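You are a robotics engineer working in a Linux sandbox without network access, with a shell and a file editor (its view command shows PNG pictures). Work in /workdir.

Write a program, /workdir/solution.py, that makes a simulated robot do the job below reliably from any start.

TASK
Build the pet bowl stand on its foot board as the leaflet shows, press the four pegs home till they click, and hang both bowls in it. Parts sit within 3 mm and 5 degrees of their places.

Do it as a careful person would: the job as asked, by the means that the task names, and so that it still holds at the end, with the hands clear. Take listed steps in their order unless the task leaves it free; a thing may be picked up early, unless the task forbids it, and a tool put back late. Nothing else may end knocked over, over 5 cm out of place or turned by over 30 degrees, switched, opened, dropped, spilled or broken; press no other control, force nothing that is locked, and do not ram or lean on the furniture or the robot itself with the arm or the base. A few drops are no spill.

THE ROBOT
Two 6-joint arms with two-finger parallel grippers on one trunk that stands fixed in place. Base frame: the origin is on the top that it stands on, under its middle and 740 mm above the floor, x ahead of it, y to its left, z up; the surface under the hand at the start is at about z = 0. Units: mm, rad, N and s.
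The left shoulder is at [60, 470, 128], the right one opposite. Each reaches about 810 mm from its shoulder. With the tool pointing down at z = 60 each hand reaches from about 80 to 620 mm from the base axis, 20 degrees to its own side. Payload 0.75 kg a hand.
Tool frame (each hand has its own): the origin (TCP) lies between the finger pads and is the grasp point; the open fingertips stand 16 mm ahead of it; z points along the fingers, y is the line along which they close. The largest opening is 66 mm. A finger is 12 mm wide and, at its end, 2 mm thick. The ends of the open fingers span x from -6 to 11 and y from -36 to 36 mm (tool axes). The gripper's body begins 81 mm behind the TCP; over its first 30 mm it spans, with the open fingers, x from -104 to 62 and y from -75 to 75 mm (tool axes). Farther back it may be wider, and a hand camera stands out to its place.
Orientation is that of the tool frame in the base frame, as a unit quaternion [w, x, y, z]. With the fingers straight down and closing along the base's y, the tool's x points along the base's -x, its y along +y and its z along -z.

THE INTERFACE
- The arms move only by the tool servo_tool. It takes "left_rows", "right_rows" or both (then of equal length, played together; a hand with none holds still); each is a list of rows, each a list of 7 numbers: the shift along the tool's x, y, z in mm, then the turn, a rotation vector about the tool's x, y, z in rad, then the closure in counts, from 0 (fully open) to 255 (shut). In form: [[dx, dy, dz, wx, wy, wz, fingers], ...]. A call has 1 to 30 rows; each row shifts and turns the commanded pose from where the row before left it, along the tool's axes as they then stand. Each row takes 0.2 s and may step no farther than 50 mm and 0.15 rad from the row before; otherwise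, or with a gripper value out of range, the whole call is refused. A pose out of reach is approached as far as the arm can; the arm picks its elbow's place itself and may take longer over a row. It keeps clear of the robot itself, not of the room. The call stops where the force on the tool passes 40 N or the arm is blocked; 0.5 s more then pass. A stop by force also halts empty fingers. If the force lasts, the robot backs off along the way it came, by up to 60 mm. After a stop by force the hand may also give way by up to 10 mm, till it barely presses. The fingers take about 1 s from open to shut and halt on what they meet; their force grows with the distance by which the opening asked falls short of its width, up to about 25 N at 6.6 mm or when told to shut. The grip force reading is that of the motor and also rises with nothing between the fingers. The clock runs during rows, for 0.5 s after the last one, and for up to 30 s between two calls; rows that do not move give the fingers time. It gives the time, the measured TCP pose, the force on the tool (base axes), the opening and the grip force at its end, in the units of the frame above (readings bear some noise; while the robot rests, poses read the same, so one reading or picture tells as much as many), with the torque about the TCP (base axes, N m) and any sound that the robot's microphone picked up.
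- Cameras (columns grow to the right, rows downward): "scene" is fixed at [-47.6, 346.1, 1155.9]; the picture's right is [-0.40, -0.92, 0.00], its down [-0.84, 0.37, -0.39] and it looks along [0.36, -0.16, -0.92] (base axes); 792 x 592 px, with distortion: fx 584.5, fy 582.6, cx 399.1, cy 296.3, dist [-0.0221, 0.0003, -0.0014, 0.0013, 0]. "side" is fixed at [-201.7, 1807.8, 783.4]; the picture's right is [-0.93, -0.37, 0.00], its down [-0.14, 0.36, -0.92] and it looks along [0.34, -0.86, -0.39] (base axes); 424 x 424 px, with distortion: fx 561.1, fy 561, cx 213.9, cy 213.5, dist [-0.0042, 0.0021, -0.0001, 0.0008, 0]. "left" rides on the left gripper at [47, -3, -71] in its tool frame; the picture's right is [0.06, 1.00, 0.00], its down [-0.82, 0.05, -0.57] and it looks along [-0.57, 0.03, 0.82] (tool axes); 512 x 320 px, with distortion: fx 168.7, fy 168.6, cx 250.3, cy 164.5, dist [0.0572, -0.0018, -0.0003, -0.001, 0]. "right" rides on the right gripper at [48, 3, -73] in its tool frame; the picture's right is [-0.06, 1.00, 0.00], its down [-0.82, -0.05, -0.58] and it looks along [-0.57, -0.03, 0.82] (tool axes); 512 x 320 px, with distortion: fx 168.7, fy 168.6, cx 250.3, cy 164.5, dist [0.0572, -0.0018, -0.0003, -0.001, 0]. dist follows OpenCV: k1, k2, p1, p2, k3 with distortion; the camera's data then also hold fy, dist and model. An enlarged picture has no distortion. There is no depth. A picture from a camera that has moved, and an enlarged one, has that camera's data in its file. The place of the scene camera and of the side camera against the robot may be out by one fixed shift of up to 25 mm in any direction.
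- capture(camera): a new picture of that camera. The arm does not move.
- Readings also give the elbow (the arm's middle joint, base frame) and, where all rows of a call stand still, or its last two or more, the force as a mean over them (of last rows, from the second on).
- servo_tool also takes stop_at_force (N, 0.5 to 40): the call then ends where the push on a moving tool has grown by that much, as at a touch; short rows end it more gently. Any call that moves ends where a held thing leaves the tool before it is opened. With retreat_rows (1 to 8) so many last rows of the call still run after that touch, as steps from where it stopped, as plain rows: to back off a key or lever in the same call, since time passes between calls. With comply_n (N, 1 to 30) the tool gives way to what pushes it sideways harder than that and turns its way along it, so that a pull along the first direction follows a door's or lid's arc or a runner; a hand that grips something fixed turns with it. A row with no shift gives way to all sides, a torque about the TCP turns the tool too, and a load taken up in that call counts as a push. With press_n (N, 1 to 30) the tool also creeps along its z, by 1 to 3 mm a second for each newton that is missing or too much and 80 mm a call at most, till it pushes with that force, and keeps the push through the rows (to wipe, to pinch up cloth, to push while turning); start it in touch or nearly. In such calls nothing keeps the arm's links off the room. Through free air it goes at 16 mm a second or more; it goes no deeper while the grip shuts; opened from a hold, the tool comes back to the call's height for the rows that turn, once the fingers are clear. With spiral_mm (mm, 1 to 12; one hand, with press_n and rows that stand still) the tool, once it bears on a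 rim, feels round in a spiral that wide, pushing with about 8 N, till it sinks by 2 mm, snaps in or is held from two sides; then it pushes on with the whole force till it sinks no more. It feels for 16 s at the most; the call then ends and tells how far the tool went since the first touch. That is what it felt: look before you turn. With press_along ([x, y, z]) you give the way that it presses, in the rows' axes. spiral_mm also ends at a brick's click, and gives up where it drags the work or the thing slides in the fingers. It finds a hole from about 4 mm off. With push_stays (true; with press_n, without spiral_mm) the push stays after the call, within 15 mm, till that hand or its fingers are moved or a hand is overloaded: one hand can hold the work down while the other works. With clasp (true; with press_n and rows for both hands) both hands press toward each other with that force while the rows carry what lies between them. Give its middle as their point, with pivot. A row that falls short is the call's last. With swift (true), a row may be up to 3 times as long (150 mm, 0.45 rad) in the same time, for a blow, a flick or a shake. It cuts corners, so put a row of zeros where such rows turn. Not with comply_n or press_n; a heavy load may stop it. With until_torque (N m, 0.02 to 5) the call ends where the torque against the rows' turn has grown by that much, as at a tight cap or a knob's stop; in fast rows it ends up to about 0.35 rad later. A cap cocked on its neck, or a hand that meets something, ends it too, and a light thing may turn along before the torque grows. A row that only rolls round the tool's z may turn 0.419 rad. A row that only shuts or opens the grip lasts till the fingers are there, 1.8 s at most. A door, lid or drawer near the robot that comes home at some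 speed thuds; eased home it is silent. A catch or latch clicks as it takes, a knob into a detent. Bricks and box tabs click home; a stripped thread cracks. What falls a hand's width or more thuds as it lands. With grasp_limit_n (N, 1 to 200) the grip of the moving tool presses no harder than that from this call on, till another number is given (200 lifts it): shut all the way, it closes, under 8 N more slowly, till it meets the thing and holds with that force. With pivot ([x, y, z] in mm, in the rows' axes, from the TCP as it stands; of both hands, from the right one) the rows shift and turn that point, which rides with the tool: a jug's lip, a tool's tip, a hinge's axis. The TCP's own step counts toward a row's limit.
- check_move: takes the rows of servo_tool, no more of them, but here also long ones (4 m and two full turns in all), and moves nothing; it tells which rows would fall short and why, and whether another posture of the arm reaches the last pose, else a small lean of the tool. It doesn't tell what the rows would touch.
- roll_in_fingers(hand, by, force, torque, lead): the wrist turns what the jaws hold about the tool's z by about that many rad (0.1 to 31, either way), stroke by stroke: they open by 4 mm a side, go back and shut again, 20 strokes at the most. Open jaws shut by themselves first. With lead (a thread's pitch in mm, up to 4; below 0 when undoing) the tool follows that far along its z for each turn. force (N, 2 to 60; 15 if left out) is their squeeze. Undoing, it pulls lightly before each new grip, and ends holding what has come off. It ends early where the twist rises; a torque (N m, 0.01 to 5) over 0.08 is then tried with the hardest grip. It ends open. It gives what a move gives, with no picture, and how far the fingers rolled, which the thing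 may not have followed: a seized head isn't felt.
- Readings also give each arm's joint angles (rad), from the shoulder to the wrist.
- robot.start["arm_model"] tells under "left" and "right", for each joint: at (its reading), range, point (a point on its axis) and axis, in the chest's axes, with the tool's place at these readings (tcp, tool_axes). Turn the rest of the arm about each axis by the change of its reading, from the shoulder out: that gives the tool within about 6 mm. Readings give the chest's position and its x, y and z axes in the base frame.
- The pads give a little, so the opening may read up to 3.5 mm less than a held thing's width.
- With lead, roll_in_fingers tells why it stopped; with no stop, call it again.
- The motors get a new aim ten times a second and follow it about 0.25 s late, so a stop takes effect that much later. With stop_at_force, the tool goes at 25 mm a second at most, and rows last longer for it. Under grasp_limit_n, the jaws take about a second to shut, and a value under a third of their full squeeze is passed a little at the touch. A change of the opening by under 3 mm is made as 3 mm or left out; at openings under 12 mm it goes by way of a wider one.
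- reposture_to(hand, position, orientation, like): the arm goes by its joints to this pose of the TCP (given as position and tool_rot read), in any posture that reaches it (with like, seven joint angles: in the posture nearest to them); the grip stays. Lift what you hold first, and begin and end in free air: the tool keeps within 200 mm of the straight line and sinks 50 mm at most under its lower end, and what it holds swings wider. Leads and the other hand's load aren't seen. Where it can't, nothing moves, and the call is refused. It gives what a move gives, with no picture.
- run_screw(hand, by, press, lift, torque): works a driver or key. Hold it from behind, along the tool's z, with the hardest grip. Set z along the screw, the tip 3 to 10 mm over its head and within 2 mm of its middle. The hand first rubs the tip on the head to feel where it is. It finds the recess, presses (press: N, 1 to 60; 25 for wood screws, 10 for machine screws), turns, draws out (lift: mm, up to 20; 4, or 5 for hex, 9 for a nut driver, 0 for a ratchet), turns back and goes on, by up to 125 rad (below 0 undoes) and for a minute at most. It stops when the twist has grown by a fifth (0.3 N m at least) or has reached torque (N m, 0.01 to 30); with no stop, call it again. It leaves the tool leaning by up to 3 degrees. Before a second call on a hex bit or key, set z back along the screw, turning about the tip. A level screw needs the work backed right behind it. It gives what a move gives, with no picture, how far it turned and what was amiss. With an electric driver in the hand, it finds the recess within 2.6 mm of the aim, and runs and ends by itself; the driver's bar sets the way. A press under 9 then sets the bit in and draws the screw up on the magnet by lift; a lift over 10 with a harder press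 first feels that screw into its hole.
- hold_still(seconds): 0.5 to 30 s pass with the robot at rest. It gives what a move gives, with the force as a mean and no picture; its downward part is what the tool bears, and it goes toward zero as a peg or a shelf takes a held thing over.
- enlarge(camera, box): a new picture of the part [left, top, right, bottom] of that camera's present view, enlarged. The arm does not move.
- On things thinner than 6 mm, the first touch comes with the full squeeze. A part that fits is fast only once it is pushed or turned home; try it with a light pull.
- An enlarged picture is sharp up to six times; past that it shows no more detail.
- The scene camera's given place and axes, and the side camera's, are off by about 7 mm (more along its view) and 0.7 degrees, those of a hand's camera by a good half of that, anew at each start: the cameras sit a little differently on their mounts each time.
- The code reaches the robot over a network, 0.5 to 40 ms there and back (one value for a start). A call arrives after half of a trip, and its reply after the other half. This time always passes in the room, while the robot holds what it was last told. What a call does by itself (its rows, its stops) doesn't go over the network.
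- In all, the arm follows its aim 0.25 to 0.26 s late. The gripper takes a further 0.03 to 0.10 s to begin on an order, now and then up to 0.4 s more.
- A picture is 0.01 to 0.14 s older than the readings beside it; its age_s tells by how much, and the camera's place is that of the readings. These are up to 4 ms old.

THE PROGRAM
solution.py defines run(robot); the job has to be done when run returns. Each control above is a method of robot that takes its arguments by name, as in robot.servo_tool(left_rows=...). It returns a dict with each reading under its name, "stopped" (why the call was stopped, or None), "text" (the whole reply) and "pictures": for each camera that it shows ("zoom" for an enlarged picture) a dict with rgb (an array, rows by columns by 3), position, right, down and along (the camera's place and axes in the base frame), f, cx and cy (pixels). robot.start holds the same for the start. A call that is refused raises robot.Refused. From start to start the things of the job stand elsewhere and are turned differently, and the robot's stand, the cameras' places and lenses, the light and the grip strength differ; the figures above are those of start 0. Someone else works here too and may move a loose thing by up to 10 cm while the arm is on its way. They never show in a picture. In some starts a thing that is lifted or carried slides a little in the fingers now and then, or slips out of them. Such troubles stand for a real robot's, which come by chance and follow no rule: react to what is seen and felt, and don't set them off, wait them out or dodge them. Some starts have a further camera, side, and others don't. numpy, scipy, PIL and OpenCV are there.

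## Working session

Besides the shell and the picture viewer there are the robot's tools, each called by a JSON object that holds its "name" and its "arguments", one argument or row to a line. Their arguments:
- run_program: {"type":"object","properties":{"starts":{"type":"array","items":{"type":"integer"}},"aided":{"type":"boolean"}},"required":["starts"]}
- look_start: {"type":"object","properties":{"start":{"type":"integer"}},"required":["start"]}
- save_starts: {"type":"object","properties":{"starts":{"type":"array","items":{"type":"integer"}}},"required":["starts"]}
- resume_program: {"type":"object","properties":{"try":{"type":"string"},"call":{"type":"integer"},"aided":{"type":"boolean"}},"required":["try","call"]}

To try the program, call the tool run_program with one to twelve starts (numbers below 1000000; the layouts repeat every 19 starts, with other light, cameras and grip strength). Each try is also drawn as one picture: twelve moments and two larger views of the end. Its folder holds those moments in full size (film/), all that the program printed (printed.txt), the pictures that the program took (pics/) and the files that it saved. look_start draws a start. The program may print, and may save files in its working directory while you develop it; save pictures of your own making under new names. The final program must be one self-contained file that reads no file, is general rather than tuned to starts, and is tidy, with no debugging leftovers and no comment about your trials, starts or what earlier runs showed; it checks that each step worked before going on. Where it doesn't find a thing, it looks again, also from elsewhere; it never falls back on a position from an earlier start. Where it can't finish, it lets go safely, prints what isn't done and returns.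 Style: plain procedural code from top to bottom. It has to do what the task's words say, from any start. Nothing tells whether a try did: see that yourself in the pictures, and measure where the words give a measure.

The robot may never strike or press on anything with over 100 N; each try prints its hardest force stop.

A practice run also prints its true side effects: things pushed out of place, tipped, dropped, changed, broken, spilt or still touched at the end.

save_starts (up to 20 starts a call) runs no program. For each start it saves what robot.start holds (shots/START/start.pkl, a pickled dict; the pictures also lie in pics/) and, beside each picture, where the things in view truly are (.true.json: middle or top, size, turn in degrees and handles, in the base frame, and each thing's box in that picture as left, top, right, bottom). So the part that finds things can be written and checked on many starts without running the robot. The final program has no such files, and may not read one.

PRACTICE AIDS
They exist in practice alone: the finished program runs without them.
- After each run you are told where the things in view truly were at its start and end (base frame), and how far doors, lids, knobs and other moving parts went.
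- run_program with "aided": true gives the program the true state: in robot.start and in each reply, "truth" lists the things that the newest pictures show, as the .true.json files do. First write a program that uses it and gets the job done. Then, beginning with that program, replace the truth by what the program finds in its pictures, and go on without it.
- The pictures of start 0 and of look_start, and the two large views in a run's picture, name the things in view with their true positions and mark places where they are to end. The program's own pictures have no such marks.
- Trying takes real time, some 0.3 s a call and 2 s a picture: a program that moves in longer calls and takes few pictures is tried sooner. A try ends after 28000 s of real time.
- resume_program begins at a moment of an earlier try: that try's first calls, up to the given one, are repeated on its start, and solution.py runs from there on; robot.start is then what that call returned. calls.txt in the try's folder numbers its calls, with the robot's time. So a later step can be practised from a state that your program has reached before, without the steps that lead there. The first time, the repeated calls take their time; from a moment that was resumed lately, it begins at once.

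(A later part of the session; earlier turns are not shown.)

View /workdir/tmp/o.png

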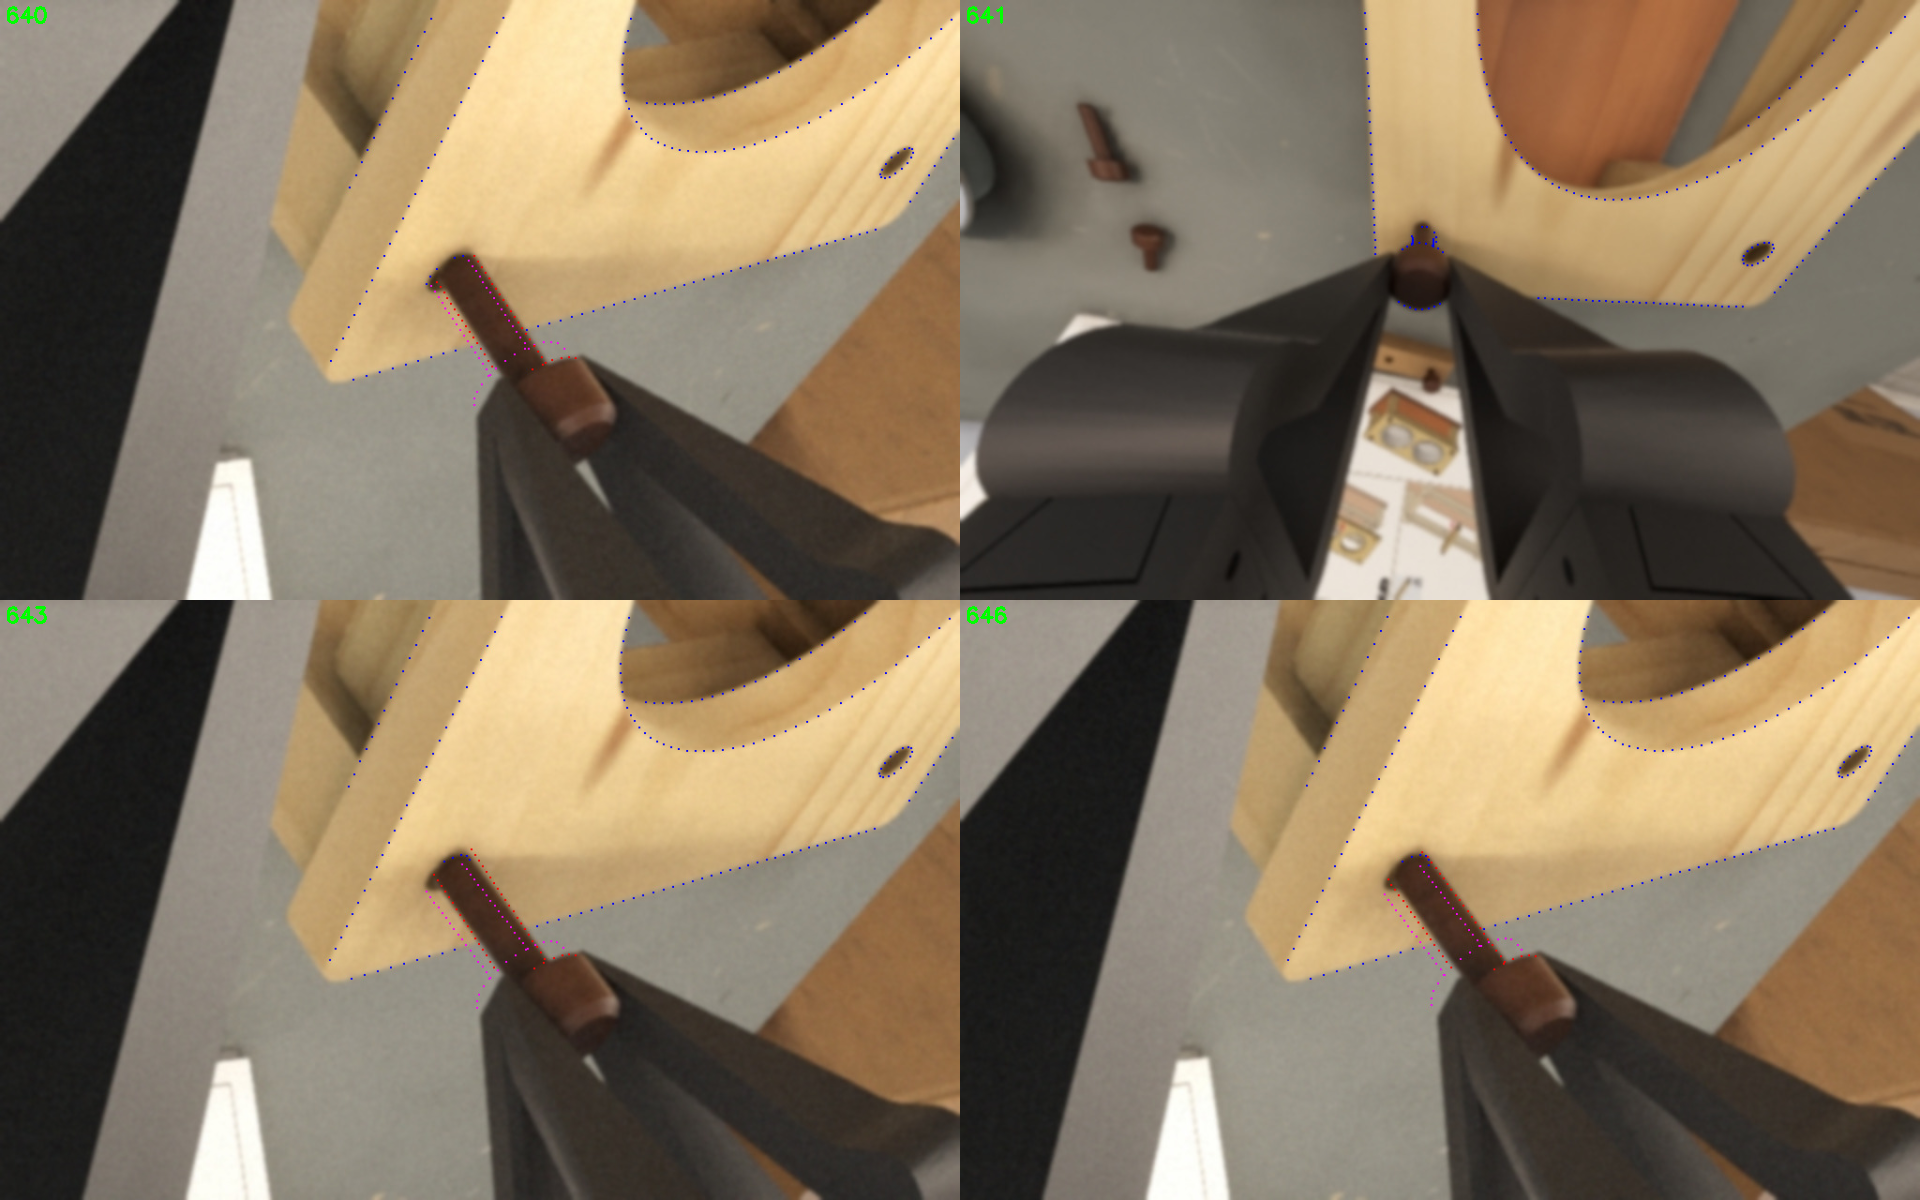

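```bash
cd /workdir && ls && wc -l src/* && cat tmp/m.py
```

```text
build.sh
pics
runs
shots
solution.py
src
start0
tmp
   157 src/a_kin.py
    69 src/b_solid.py
   133 src/c_fit.py
   197 src/d_loc.py
   100 src/e_parts.py
   133 src/f_find.py
   206 src/g_belief.py
   239 src/h_move.py
   186 src/i_map.py
   299 src/j_plan.py
   507 src/k_skill.py
    63 src/l_run.py
    12 src/tools.py
    75 src/x_dev.py
  2376 total
def main(robot):
    if robot.start['t'] < 1: return job(robot)
    resume(robot, '024'); state['mishaps'].clear(); DEV['cap'] = 2
    build(); withdraw(RESTING)
```

```bash
cd /workdir && cat src/k_skill.py
```

```text
# ---------------------------------------------------------------- taking hold, passing on and letting go

def in_grip(name, shift, turn):
    """A spread given along and about the axes of the tool that holds a part."""
    return spread(things[name]['T'], shift, turn, pose(PINCH))


def sight(camera, name, slack):
    """Takes a close picture of a part, to correct where it and the things around it are."""
    view = take_picture(camera, corners_of(name, 20), 4)
    seen = recheck(view, name, slack)
    if seen and camera in SIDE:
        for other in nearby(camera, 3):
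            if other != name:
                observe(view, other, least=0.7)
    return seen, view


def close_in(hand, name, grasp, opening):
    """Brings the open fingers round a part, looking on the way; tells what went wrong, if anything."""
    set_fingers(hand, opening)
    goal = solve(hand, backed(locate(name) @ grasp['T'], STANDOFF), None, 0.05)
    trouble = 'out of reach' if goal is None else travel(hand, goal)
    for distance in (22, 0):
        if trouble:
            return trouble
        seen, view = sight(hand, name, spread(locate(name), (12, 12, 2), (2, 2, 8)))
        if seen is None:
            seen, view = sight('scene', name, spread(locate(name), (12, 12, 1), (1, 1, 8)))
        if seen is False:
            return 'not there'
        if seen and distance and 'twins' in SHAPES[kind_of(name)] and settle_twin(view, name):
            return 'turned otherwise'
        trouble = slide(hand, backed(locate(name) @ grasp['T'], distance + 2), 0.4 if distance else 0.15)
    if not trouble:
        sight(hand, name, doubt(3, 3))
        settle(hand, locate(name) @ grasp['T'], PINCH, (1.5, 1.2, 2.5, 2.5))
    return trouble


def take(hand, name, grasp):
    """Shuts the fingers on a part and lets it ride with the hand; tells if they met it."""
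    if abs(grip(hand, 0) - grasp['width'] + 1.5) > 4.5:
        return False
    rehang(name, hand, 0)
    loosen(name, in_grip(name, (1, 4, 1), (4, 2, 4)))
    expect(name, hand, inv(grasp['T']), spread(inv(grasp['T']), (50, 0.4, 50), (0.7, 50, 1.2), pose(PINCH)))
    things[name]['width'] = arms[hand]['width']
    return True


def back_off(hand, distance=STANDOFF):
    """Draws the open hand back along its fingers."""
    for way in (distance, distance / 2):
        trouble = slide(hand, backed(locate(hand), way), 0.3)
        if trouble != 'out of reach':
            return trouble
    return slide(hand, raised(locate(hand), 30), 0.3)


def still_held(hand):
    """Tells if the fingers still hold their part, and marks it lost if not."""
    name = held(hand)
    if arms[hand]['width'] > min(things[name]['width'] - 4, 0.5 * things[name]['width']):
        return True
    rehang(name, None, 0)
    things[name]['lost'] = True
    return False


def see_load(hand):
    """Looks at how a part sits in the fingers, in which it may have slid and swung."""
    name = held(hand)
    loosen(name, in_grip(name, (1.5, 0.1, 1.5), (0.1, 2, 0.3)))
    return sight(hand, name, in_grip(name, (7, 0.3, 7), (1, 12, 1)))[0]


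def pick(step):
    hand, name = step['hand'], step['name']
    withdraw(RESTING, [OTHER[hand]])
    trouble = close_in(hand, name, step['grasp'], step['opening'])
    if trouble == 'not there':
        things[name]['lost'] = True
    if not trouble and not take(hand, name, step['grasp']):
        grip(hand, step['opening'])
        back_off(hand)
        loosen(name, spread(locate(name), (5, 5, 0.5), (0.5, 0.5, 8)))
        trouble = 'missed'
    if trouble:
        return trouble
    trouble = slide(hand, raised(locate(hand), 50), 0.3)
    if not still_held(hand):
        return 'slipped out'
    see_load(hand)
    return trouble


def pass_on(step):
    giver, taker, name = step['hand'], OTHER[step['hand']], held(step['hand'])
    trouble = travel(giver, solve(giver, step['at'] @ inv(things[name]['T']), None, 0.03))
    if not still_held(giver):
        return 'slipped out'
    see_load(giver)
    opening = min(66, step['grasp']['width'] + 24)
    trouble = trouble or close_in(taker, name, step['grasp'], opening)
    if not trouble and not take(taker, name, step['grasp']):
        grip(taker, opening)
        trouble = 'missed'
    if trouble:
        if gap(locate(taker), locate(name) @ step['grasp']['T'])[0] < 40:
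            back_off(taker)
        return trouble
    grip(giver, min(66, arms[giver]['width'] + 24))
    back_off(giver)
    withdraw(RESTING, [giver])
    if not still_held(taker):
        return 'slipped out'
    see_load(taker)
    return None


def let_go(hand, opening, parent):
    """Takes the push off a part, opens the fingers and backs off."""
    name, q = held(hand), arms[hand]['q']
    play({hand: [q + lag(hand, q, np.zeros(6))] * 2})
    rehang(name, parent, 0)
    grip(hand, opening)
    back_off(hand)
    return name


def put_down(step):
    hand, name = step['hand'], held(step['hand'])
    withdraw(RESTING, [OTHER[hand]])
    tool_at = lambda height: raised(step['at'], height) @ inv(things[name]['T'])
    trouble = travel(hand, solve(hand, tool_at(45), None, 0.03))
    if not still_held(hand):
        return 'slipped out'
    see_load(hand)
    trouble = trouble or slide(hand, tool_at(4), 0.2)
    if trouble:
        return trouble
    settle(hand, tool_at(3), PINCH, (6, 1.5, 2, 10), 3)
    dip(hand, PINCH, locate(name)[2, 3] - step['at'][2, 3] + 1)
    let_go(hand, step['opening'], None)
    loosen(name, spread(locate(name), (2, 2, 2), (3, 3, 4)))
    rest = pose(locate(name)[:3, 3] * [1, 1, 0] + step['at'][2, 3] * EZ, step['at'][:3, :3])
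    expect(name, None, rest, spread(rest, (1e3, 1e3, 0.3), (0.5, 0.5, 1e3)))
    if sight(hand, name, spread(rest, (10, 10, 1), (1, 1, 15)))[0] is False:
        things[name]['lost'] = True
    return None


# ---------------------------------------------------------------- fitting a part into its seat

def dip(hand, point, distance):
    """Lowers a point of the tool by the shoulder alone, so that the other joints stay stuck where they are."""
    q = arms[hand]['q']
    start = ik(hand, arms[hand]['aim'], q)
    aim = start.copy()
    aim[1] = max(start[1] + 0.002, q[1] - distance / jacobian(hand, joints(hand), point)[2, 1] + lag(hand, q, np.ones(6))[1])
    return play({hand: [start + share * (aim - start) for share in (0.5, 0.8, 1, 1)]})


def bear_down(hand, T, point, force, rows=4):
    """Commands the tool to T and so much farther that, held up there, it pushes straight down with this force."""
    q, start = solve(hand, T, joints(hand), 0.0), ik(hand, arms[hand]['aim'], arms[hand]['q'])
    if q is None:
        return 'out of reach'
    J = jacobian(hand, q, point)
    ways = np.sign(np.linalg.solve(J, [0, 0, -1, 0, 0, 0]) * [0, 1, 1, 0, 1, 0])
    aim = q - arms[hand]['offsets'] + lag(hand, q, ways) - force * J[2] / STIFFNESS / 1000
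    return play({hand: [start + (aim - start) * min(1.0, (k + 1) / rows) for k in range(rows + 1)]})


def push_of(hand):
    return state['reply'][hand + '_contact_force'][2]


def feet_of(kind):
    """The points of a part that have to find their way down."""
    x, _, z = SHAPES[kind]['half']
    level = [(3 - x, 0), (x - 3, 0)] if 'rail' in kind else CORNERS if kind == 'top' else [(0, 0)]
    return np.c_[level, np.full(len(level), -z)]


def misfit(name, index):
    """How far each foot of a part is from where it belongs, along the seat's axes."""
    return np.array([apply(inv(seat_pose(index, foot)) @ locate(name), foot) - foot for foot in feet_of(kind_of(name))])


def proud(name, index):
    return misfit(name, index)[:, 2]


def over_seat(name, index, height, aside=(0, 0), foot=None, rise=0.0):
    """The tool pose that holds a part so high above its seat; or one foot of a rail, with the other end higher by rise."""
    lean = np.eye(4) if foot is None else pose(foot, rot(EY * rise / (2 * foot[0]))) @ pose(-foot)
    return seat_pose(index, foot) @ pose((*aside, height)) @ lean @ inv(things[name]['T'])


def watch(hand, name, index, busy):
    """Takes an empty hand to where its camera sees a seat from the side, past the solids of the busy arm; tells if it could."""
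    rng, seat, feet, lens = np.random.default_rng(0), seat_pose(index), feet_of(kind_of(name)), state['lens'][hand]
    walls, blinds = walls_of(room_bodies()), walls_of(room_bodies([name]) + busy)
    points = apply(seat, np.vstack([feet * [share, share, 1] + EZ * (SEATS[index]['depth'] + up) for share in (1, 0.6) for up in (3, 16)]))
    target, mount, found, best = points.mean(0), things[hand + ' camera']['T'], [], None
    for turn, slope, distance, u, v in rng.uniform((-1.9, 0.3, 200, -1.0, -0.6), (1.9, 0.9, 600, 1.0, 0.2), (1500, 5)):
        back = unit(rot(EZ * turn) @ unit((SHOULDER[hand] - target) * [1, 1, 0]) + EZ * slope)
        eye = facing(target + back * distance, -back, rng.normal(size=3)) @ inv(facing((0, 0, 0), (u, v, 1), EY))
        q = solve(hand, eye @ inv(mount), None, 0.15)
        if q is not None:
            endwise = len(feet) == 2 and (back @ seat[:3, 0]) ** 2
            found.append((distance / 300 + 2 * endwise + 0.3 * u * u + strain(q) + 0.3 * np.abs(q - joints(hand)).max(), q, eye))
    for cost, q, eye in sorted(found, key=lambda f: f[0])[:80]:
        if best is None or cost < best[0]:
            own = walls_of(hand_bodies(eye @ inv(mount), arms[hand]['width'])[:8], 3)
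            seen = in_picture(lens, project(dict(lens, T=eye), points), 20) & ~screened(np.concatenate([blinds, own]), points, eye[:3, 3])
            cost += 4 * (1 - seen.mean())
            if seen.mean() > 0.4 and (best is None or cost < best[0]) and room_at(hand, q, walls) > 35 and room_at(hand, q, walls_of(busy), enough=70) >= 70:
                best = cost, q
    return best is not None and not travel(hand, best[1])


def dragged(other, name):
    """Tells if a held rail reaches into another part, which then gives way to it."""
    return things[name]['parent'] in SIDE and 'rail' in kind_of(name) and clearance(part_bodies(name), walls_of(part_bodies(other))) < -1


def see_fit(name, index, cameras):
    """Looks at a part and its seat together, with each camera that faces them.

    Tells if the part was seen, and what share of the looks at the stand found it in its place."""
    mouth = [apply(locate('board'), p) + EZ * (SEATS[index]['depth'] - SHAPES[kind_of(name)]['half'][2]) for _, p in SEATS[index]['mates']]
    points = np.vstack([corners_of(name, 5)] + [np.array(mouth) + 25 * way * e for way in (1, -1) for e in (EX, EY)])
    mates, verdicts = [state['seated'][m] for m, _ in SEATS[index]['mates']], []
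    for camera, most in cameras:
        lens, ahead = state['lens'][camera], apply(inv(locate(camera + ' camera')), points)
        if camera in SIDE and (in_picture(lens, pixels(lens, ahead)) & (np.linalg.norm(ahead, axis=1) < 750)).mean() < 0.2:
            continue
        view = take_picture(camera, points, most)
        for other in dict.fromkeys(['board'] + mates + [name] + nearby(camera, 3) * (most == 1)):
            if other in ('board', name) or not dragged(other, name):
                verdicts.append((other, observe(view, other, least=0.65)))
    stand = [seen for other, seen in verdicts if seen is not None and other in state['seated'].values()]
    return (name, True) in verdicts, np.mean(stand or [1])


def reseat(index):
    """Forgets all about a built-in part but that it is in its seat, with the play that it has there."""
    seat, name = SEATS[index], state['seated'][index]
    if seat['kind'] == 'leg':
        hang(name, 'board', seat['T'].copy(), spread(seat['T'], (0.35, 0.35, 0.15), (0.7, 0.7, 0.8), seat['T'] @ pose(-45 * EZ)))
    elif seat['kind'] == 'top':
        loosen(name, doubt((0.8, 0.8, 0.1), (0.05, 0.05, 0.3)))
    else:
        turn = np.degrees(1 / np.array(SHAPES[seat['kind']]['half']))
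        hang(name, 'board', seat['T'].copy(), doubt((1.2, 1.2, 0.2), (0.2 * turn[1], 0.2 * turn[0], min(turn[0], 1.0))))


def shaken(hand, index, shift):
    """Allows for what a touch may have moved."""
    loosen(hand, WOBBLE)
    loosen('board', spread(locate('board'), (shift, shift, 0), (0, 0, shift / 3)))
    for mate in {m for m, _ in SEATS[index]['mates']} - {0}:
        reseat(mate)


def feel_in(hand, width, force):
    """Presses straight down and feels round for the opening, then takes the push off."""
    row = [0, 0, 0, 0, 0, 0, arms[hand]['closure']]
    note_reply(state['robot'].servo_tool(**{hand + '_rows': [row] * 2}, press_n=force, spiral_mm=width,
                                         press_along=(-locate(hand)[2, :3]).tolist()))
    reset_command(hand)


def line_up(hand, name, index, goal, foot):
    """Holds a foot of a part just above where goal() puts it, so that a dip brings it there; tells if it could."""
    length = SHAPES[kind_of(name)]['half'][0]
    within = (0.6, 1.3, min(1.5, np.degrees(1.5 / length)), min(1.5, np.degrees(1.0 / length)))
    for cameras in ([(OTHER[hand], 6), (hand, 1), ('scene', 6)], [(OTHER[hand], 6), (hand, 4)]):
        see_fit(name, index, cameras)
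        q, point = solve(hand, goal(), joints(hand), 0.0), apply(things[name]['T'], foot)
        if q is None:
            return False
        q[1] -= 3.5 / max(120, -jacobian(hand, q, point)[2, 1])
        settle(hand, things[hand + ' base']['T'] @ fk(hand, q) @ things[hand]['T'], point, within)
    return True


def held_up(hand, name, index):
    """After a move down, tells which feet have been held up, so that they swung in the fingers: all, if the part is out of sight."""
    before = proud(name, index)
    for slip, turn in ((0.7, 4), (3, 10)):
        loosen(name, in_grip(name, (slip, 0.1, slip), (0.1, turn, 0.3)))
        if see_fit(name, index, [(OTHER[hand], 6), (hand, 1)])[0]:
            swing = proud(name, index) - before
            return swing - swing.mean() > 1.5
    return np.ones(len(before), bool)


def feet_out(hand, name, index):
    """After a move down, tells which feet have not gone in, and if one is stuck."""
    stuck = held_up(hand, name, index)
    return proud(name, index) > SEATS[index]['depth'] - np.where(stuck, 6, 2.6), stuck.any()


def lower(hand, name, index, height):
    """Lets a part down in its seat, step by step, till it is at a height or sinks no more; tells which feet are out."""
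    stalls, out = 0, np.zeros(len(proud(name, index)), bool)
    while stalls < 3 and not out.any() and proud(name, index).mean() > height + 1.0:
        before = proud(name, index).mean()
        if slide(hand, over_seat(name, index, max(height - 1 - stalls, before - 9)), 0.1, free=False):
            break
        pushes = push_of(hand) > 12
        out, stuck = feet_out(hand, name, index)
        stalls += (proud(name, index).mean() > before - 1) + 2 * pushes + 3 * stuck
    return out


def insert(hand, name, index):
    """From above its seat, lines a leg or a peg up and lowers it in; tells what went wrong, if anything."""
    kind, depth, height = kind_of(name), SEATS[index]['depth'], LET_GO_ABOVE.get(kind_of(name), 0)
    foot = feet_of(kind)[0]
    for attempt in range(8):
        aside = (rot(EZ * (2.4 * attempt + len(state['mishaps']))) @ EX)[:2] * 0.6 * np.sqrt(max(0, attempt - 1))
        trouble = slide(hand, over_seat(name, index, depth + 6, aside), 0.15, free=not attempt)
        if not still_held(hand):
            return 'slipped out'
        if trouble or not line_up(hand, name, index, lambda: over_seat(name, index, depth, aside), foot):
            return trouble or 'out of reach'
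        point = apply(things[name]['T'], foot)
        for _ in range(2):
            if proud(name, index)[0] > depth - 2.8:
                dip(hand, point, proud(name, index)[0] - depth + 4.5)
        if feet_out(hand, name, index)[0].any() and kind == 'leg':
            feel_in(hand, 5, 6)
            if not still_held(hand):
                return 'slipped out'
            shaken(hand, index, 2)
            see_load(hand)
            see_fit(name, index, [(OTHER[hand], 6), (hand, 1), ('scene', 6)])
        if proud(name, index)[0] < depth - 2.6:
            lower(hand, name, index, height)
            if proud(name, index)[0] < (depth - 9 if kind == 'peg' else 5):
                return None
        shaken(hand, index, 0.5)
    return 'does not go in'


def insert_rail(hand, name, index):
    """Puts a rail into its two slots aslant, one end after the other, each with its shoulder held clear.

    A dip lowers the end farther from the arm's shoulder more, so that end waits higher and goes in last."""
    depth, feet = SEATS[index]['depth'], feet_of(kind_of(name))
    out, misses, clear = np.ones(2, bool), [0, 0], 1.2 if kind_of(name) == 'cross rail' else 1.7
    for _ in range(14):
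        levers = np.maximum(120, [-jacobian(hand, joints(hand), apply(things[name]['T'], foot))[2, 1] for foot in feet])
        out |= levers > 1.5 * levers[out].min()
        end = levers.argmin() if out.all() else out.argmax()
        ratio = levers[1 - end] / levers[end]
        rise = 3.5 + 5.5 * ratio if out.all() else -max(9, 4 + 4.8 * ratio)
        aside = -np.sign(feet[end, 0]) * clear, (0, 0.6, -0.6, 1.4, -1.4, 0, 2.3, -2.3)[misses[end] % 8]
        goal = lambda height=depth: over_seat(name, index, height, aside, feet[end], rise)
        trouble = 'swung in the fingers' if tilt_of(goal()) > 55 else slide(hand, goal(depth + 4), 0.15, free=False)
        if not still_held(hand):
            return 'slipped out'
        if trouble or not line_up(hand, name, index, goal, feet[end]):
            return trouble or 'out of reach'
        for _ in range(2):
            if proud(name, index)[end] > depth - 3.5 and push_of(hand) < 10:
                dip(hand, apply(things[name]['T'], feet[end]), proud(name, index)[end] - depth + 5)
        out = feet_out(hand, name, index)[0]
        misses[end] += out[end]
        if not out.any():
            out = lower(hand, name, index, 2)
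            if not out.any():
                return None
        if out[end]:
            shaken(hand, index, 0.3)
    return 'does not go in'


def lay_on(hand, name, index):
    """Lines the top or a bowl up just above where it is to rest, and lets it down."""
    height, feet = LET_GO_ABOVE.get(kind_of(name), 0), feet_of(kind_of(name))
    for attempt in range(3):
        trouble = slide(hand, over_seat(name, index, height + 6), 0.15, free=not attempt)
        if not still_held(hand):
            return 'slipped out'
        if trouble or not line_up(hand, name, index, lambda: over_seat(name, index, height + 0.5), feet.mean(0)):
            return trouble or 'out of reach'
        if proud(name, index).min() > height + 1:
            dip(hand, apply(things[name]['T'], feet.mean(0)), proud(name, index).min() - height - 0.3)
        if (np.abs(misfit(name, index)[:, :2]) < 0.5 * np.array(LEEWAY[kind_of(name)])).all():
            break
    return None


def pressing_pose(hand, target):
    """The best posture, with its cost, in which a hand's shut fingertips stand on a point; they lean only as far as the reach needs."""
    out, walls, found = unit((target - SHOULDER[hand]) * [1, 1, 0]), walls_of(room_bodies()), []
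    for lean, roll in itertools.product((0, 8, 16, 24, 31, 38), range(0, 360, 45)):
        T = facing(target, out * np.tan(np.radians(lean)) - EZ, np.cross(EZ, out)) @ turned(EZ, roll)
        tip = FINGERTIP - EX * np.clip(30 * T[2, 0], -3.5, 3.5)
        low, high = (solve(hand, raised(T @ pose(-tip), up)) for up in (0, 40))
        if low is not None and high is not None:
            found.append(((lean / 25) ** 2 + strain(high) + 0.1 * np.abs(high - joints(hand)).max(), hand, T @ pose(-tip), tip))
    clear = (f for f in sorted(found, key=lambda f: f[0]) if room_at(hand, solve(hand, raised(f[2], 8)), walls, 0) > 4)
    return next(clear, (np.inf, None, None, None))


def press(hand, name, index):
    """Presses straight down on the highest foot of a part with shut fingertips, harder each time, till it is home; tells which hand did it."""
    kind, end = kind_of(name), proud(name, index).argmax()
    x, _, z = feet_of(kind)[end]
    point = np.array([np.sign(x) * (abs(x) - 20), 0, -z]) + (10, -10, 0) * np.array(kind == 'leg')
    aimed = apply(locate(name), point)
    _, presser, T, tip = min((pressing_pose(h, aimed) for h in SIDE), key=lambda option: option[0] + 0.4 * (option[1] != hand))
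    if presser is None:
        return hand
    if room_at(presser, solve(presser, T), walls_of(arm_bodies(OTHER[presser])), 0, enough=70) < 70:
        withdraw(RESTING, [OTHER[presser]])
    goal = lambda height: pose(apply(locate(name), point) - aimed + EZ * height) @ T
    if travel(presser, solve(presser, raised(T, 40))):
        return hand
    see_fit(name, index, [(presser, 1)])
    grip(presser, 0)
    if not slide(presser, goal(6), 0.15):
        see_fit(name, index, [(presser, 1)])
        settle(presser, goal(3), tip, (1.0, 1.5, 3, 10))
        dip(presser, tip, 4)
        for force in PUSHES[kind]:
            if state['clicks'] or bear_down(presser, goal(-proud(name, index)[end]), tip, force):
                break
    slide(presser, raised(locate(presser), 45), 0.2, free=False)
    grip(presser, 66)
    return presser


def inspect(hand, name, index):
    """With the hand off it, finds how a part has come to rest in its seat; tells if it showed there."""
    half, depth, high = np.array(SHAPES[kind_of(name)]['half'][1::-1]), SEATS[index]['depth'], max(0, proud(name, index).mean())
    shaken(hand, index, 0.7)
    for play, height, fall in ((1, 0.7 * high, 1 + 0.6 * high), (3, depth / 2, 2 + depth / 3)):
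        if depth:
            hang(name, 'board', inv(locate('board')) @ raised(seat_pose(index), height), 0)
        loosen(name, doubt((play, play, fall), np.minimum(np.degrees(np.r_[fall / half, play / half[1]]), (1.5 * play, 5 * play, 2 * play))))
        seen = see_fit(name, index, [(OTHER[hand], 6), (hand, 1), ('scene', 6)])[0]
        cov = relative(name, 'board')[2]
        if (not seen or np.sqrt(cov[2, 2] + cov[4, 4] * half[1] ** 2) > 0.9) and watch(hand, name, index, arm_bodies(OTHER[hand])):
            seen |= see_fit(name, index, [(hand, 1), (hand, 6)])[0]
        if seen:
            return True
    return False


def make_sure(hand, name, index):
    """Checks a part that has been let go in its seat, and presses it home if it stands proud; tells what is wrong, if anything."""
    kind = kind_of(name)
    for attempt in range(4):
        if kind == 'peg' and state['clicks']:
            return None
        if not inspect(hand, name, index):
            things[name]['lost'] = True
            return 'not in its seat'
        off, high = np.abs(misfit(name, index)[:, :2]).max(0), proud(name, index).max()
        if (off - 0.2 * high > LEEWAY[kind]).any() or high > max(SEATS[index]['depth'] - 3, 4):
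            return 'beside its seat'
        if kind not in PUSHES or (high < 1.5 and (kind != 'peg' or attempt)):
            return None
        hand = press(hand, name, index)
    return None if kind == 'peg' and state['clicks'] else 'does not go home'


def place(step):
    hand, index, name = step['hand'], step['seat'], held(step['hand'])
    kind, depth = kind_of(name), SEATS[index]['depth']
    state['clicks'] = 0
    turn_frame(name, step['turn'])
    withdraw(RESTING, [OTHER[hand]])
    trouble = travel(hand, solve(hand, over_seat(name, index, depth + 30), None, 0.03))
    if not still_held(hand):
        return 'slipped out'
    if trouble:
        return trouble
    see_load(hand)
    low = solve(hand, over_seat(name, index, depth / 2), joints(hand), 0.0)
    watch(OTHER[hand], name, index, arm_bodies(hand, low) + arm_bodies(hand))
    if see_fit(name, index, [(hand, 1), ('scene', 6), (OTHER[hand], 1)])[1] < 0.3 and step['blame'] not in state['mishaps']:
        return 'the stand is not where it was'
    trouble = (insert_rail if 'rail' in kind else insert if kind in ('leg', 'peg') else lay_on)(hand, name, index)
    if trouble:
        if held(hand):
            slide(hand, raised(locate(hand), depth + 25 - proud(name, index).min()), 0.15, free=False)
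            shaken(hand, index, 1)
        return trouble
    let_go(hand, step['opening'], 'board')
    trouble = make_sure(hand, name, index)
    if trouble:
        rehang(name, None, 0)
    else:
        state['seated'][index] = name
        reseat(index)
    return trouble
```

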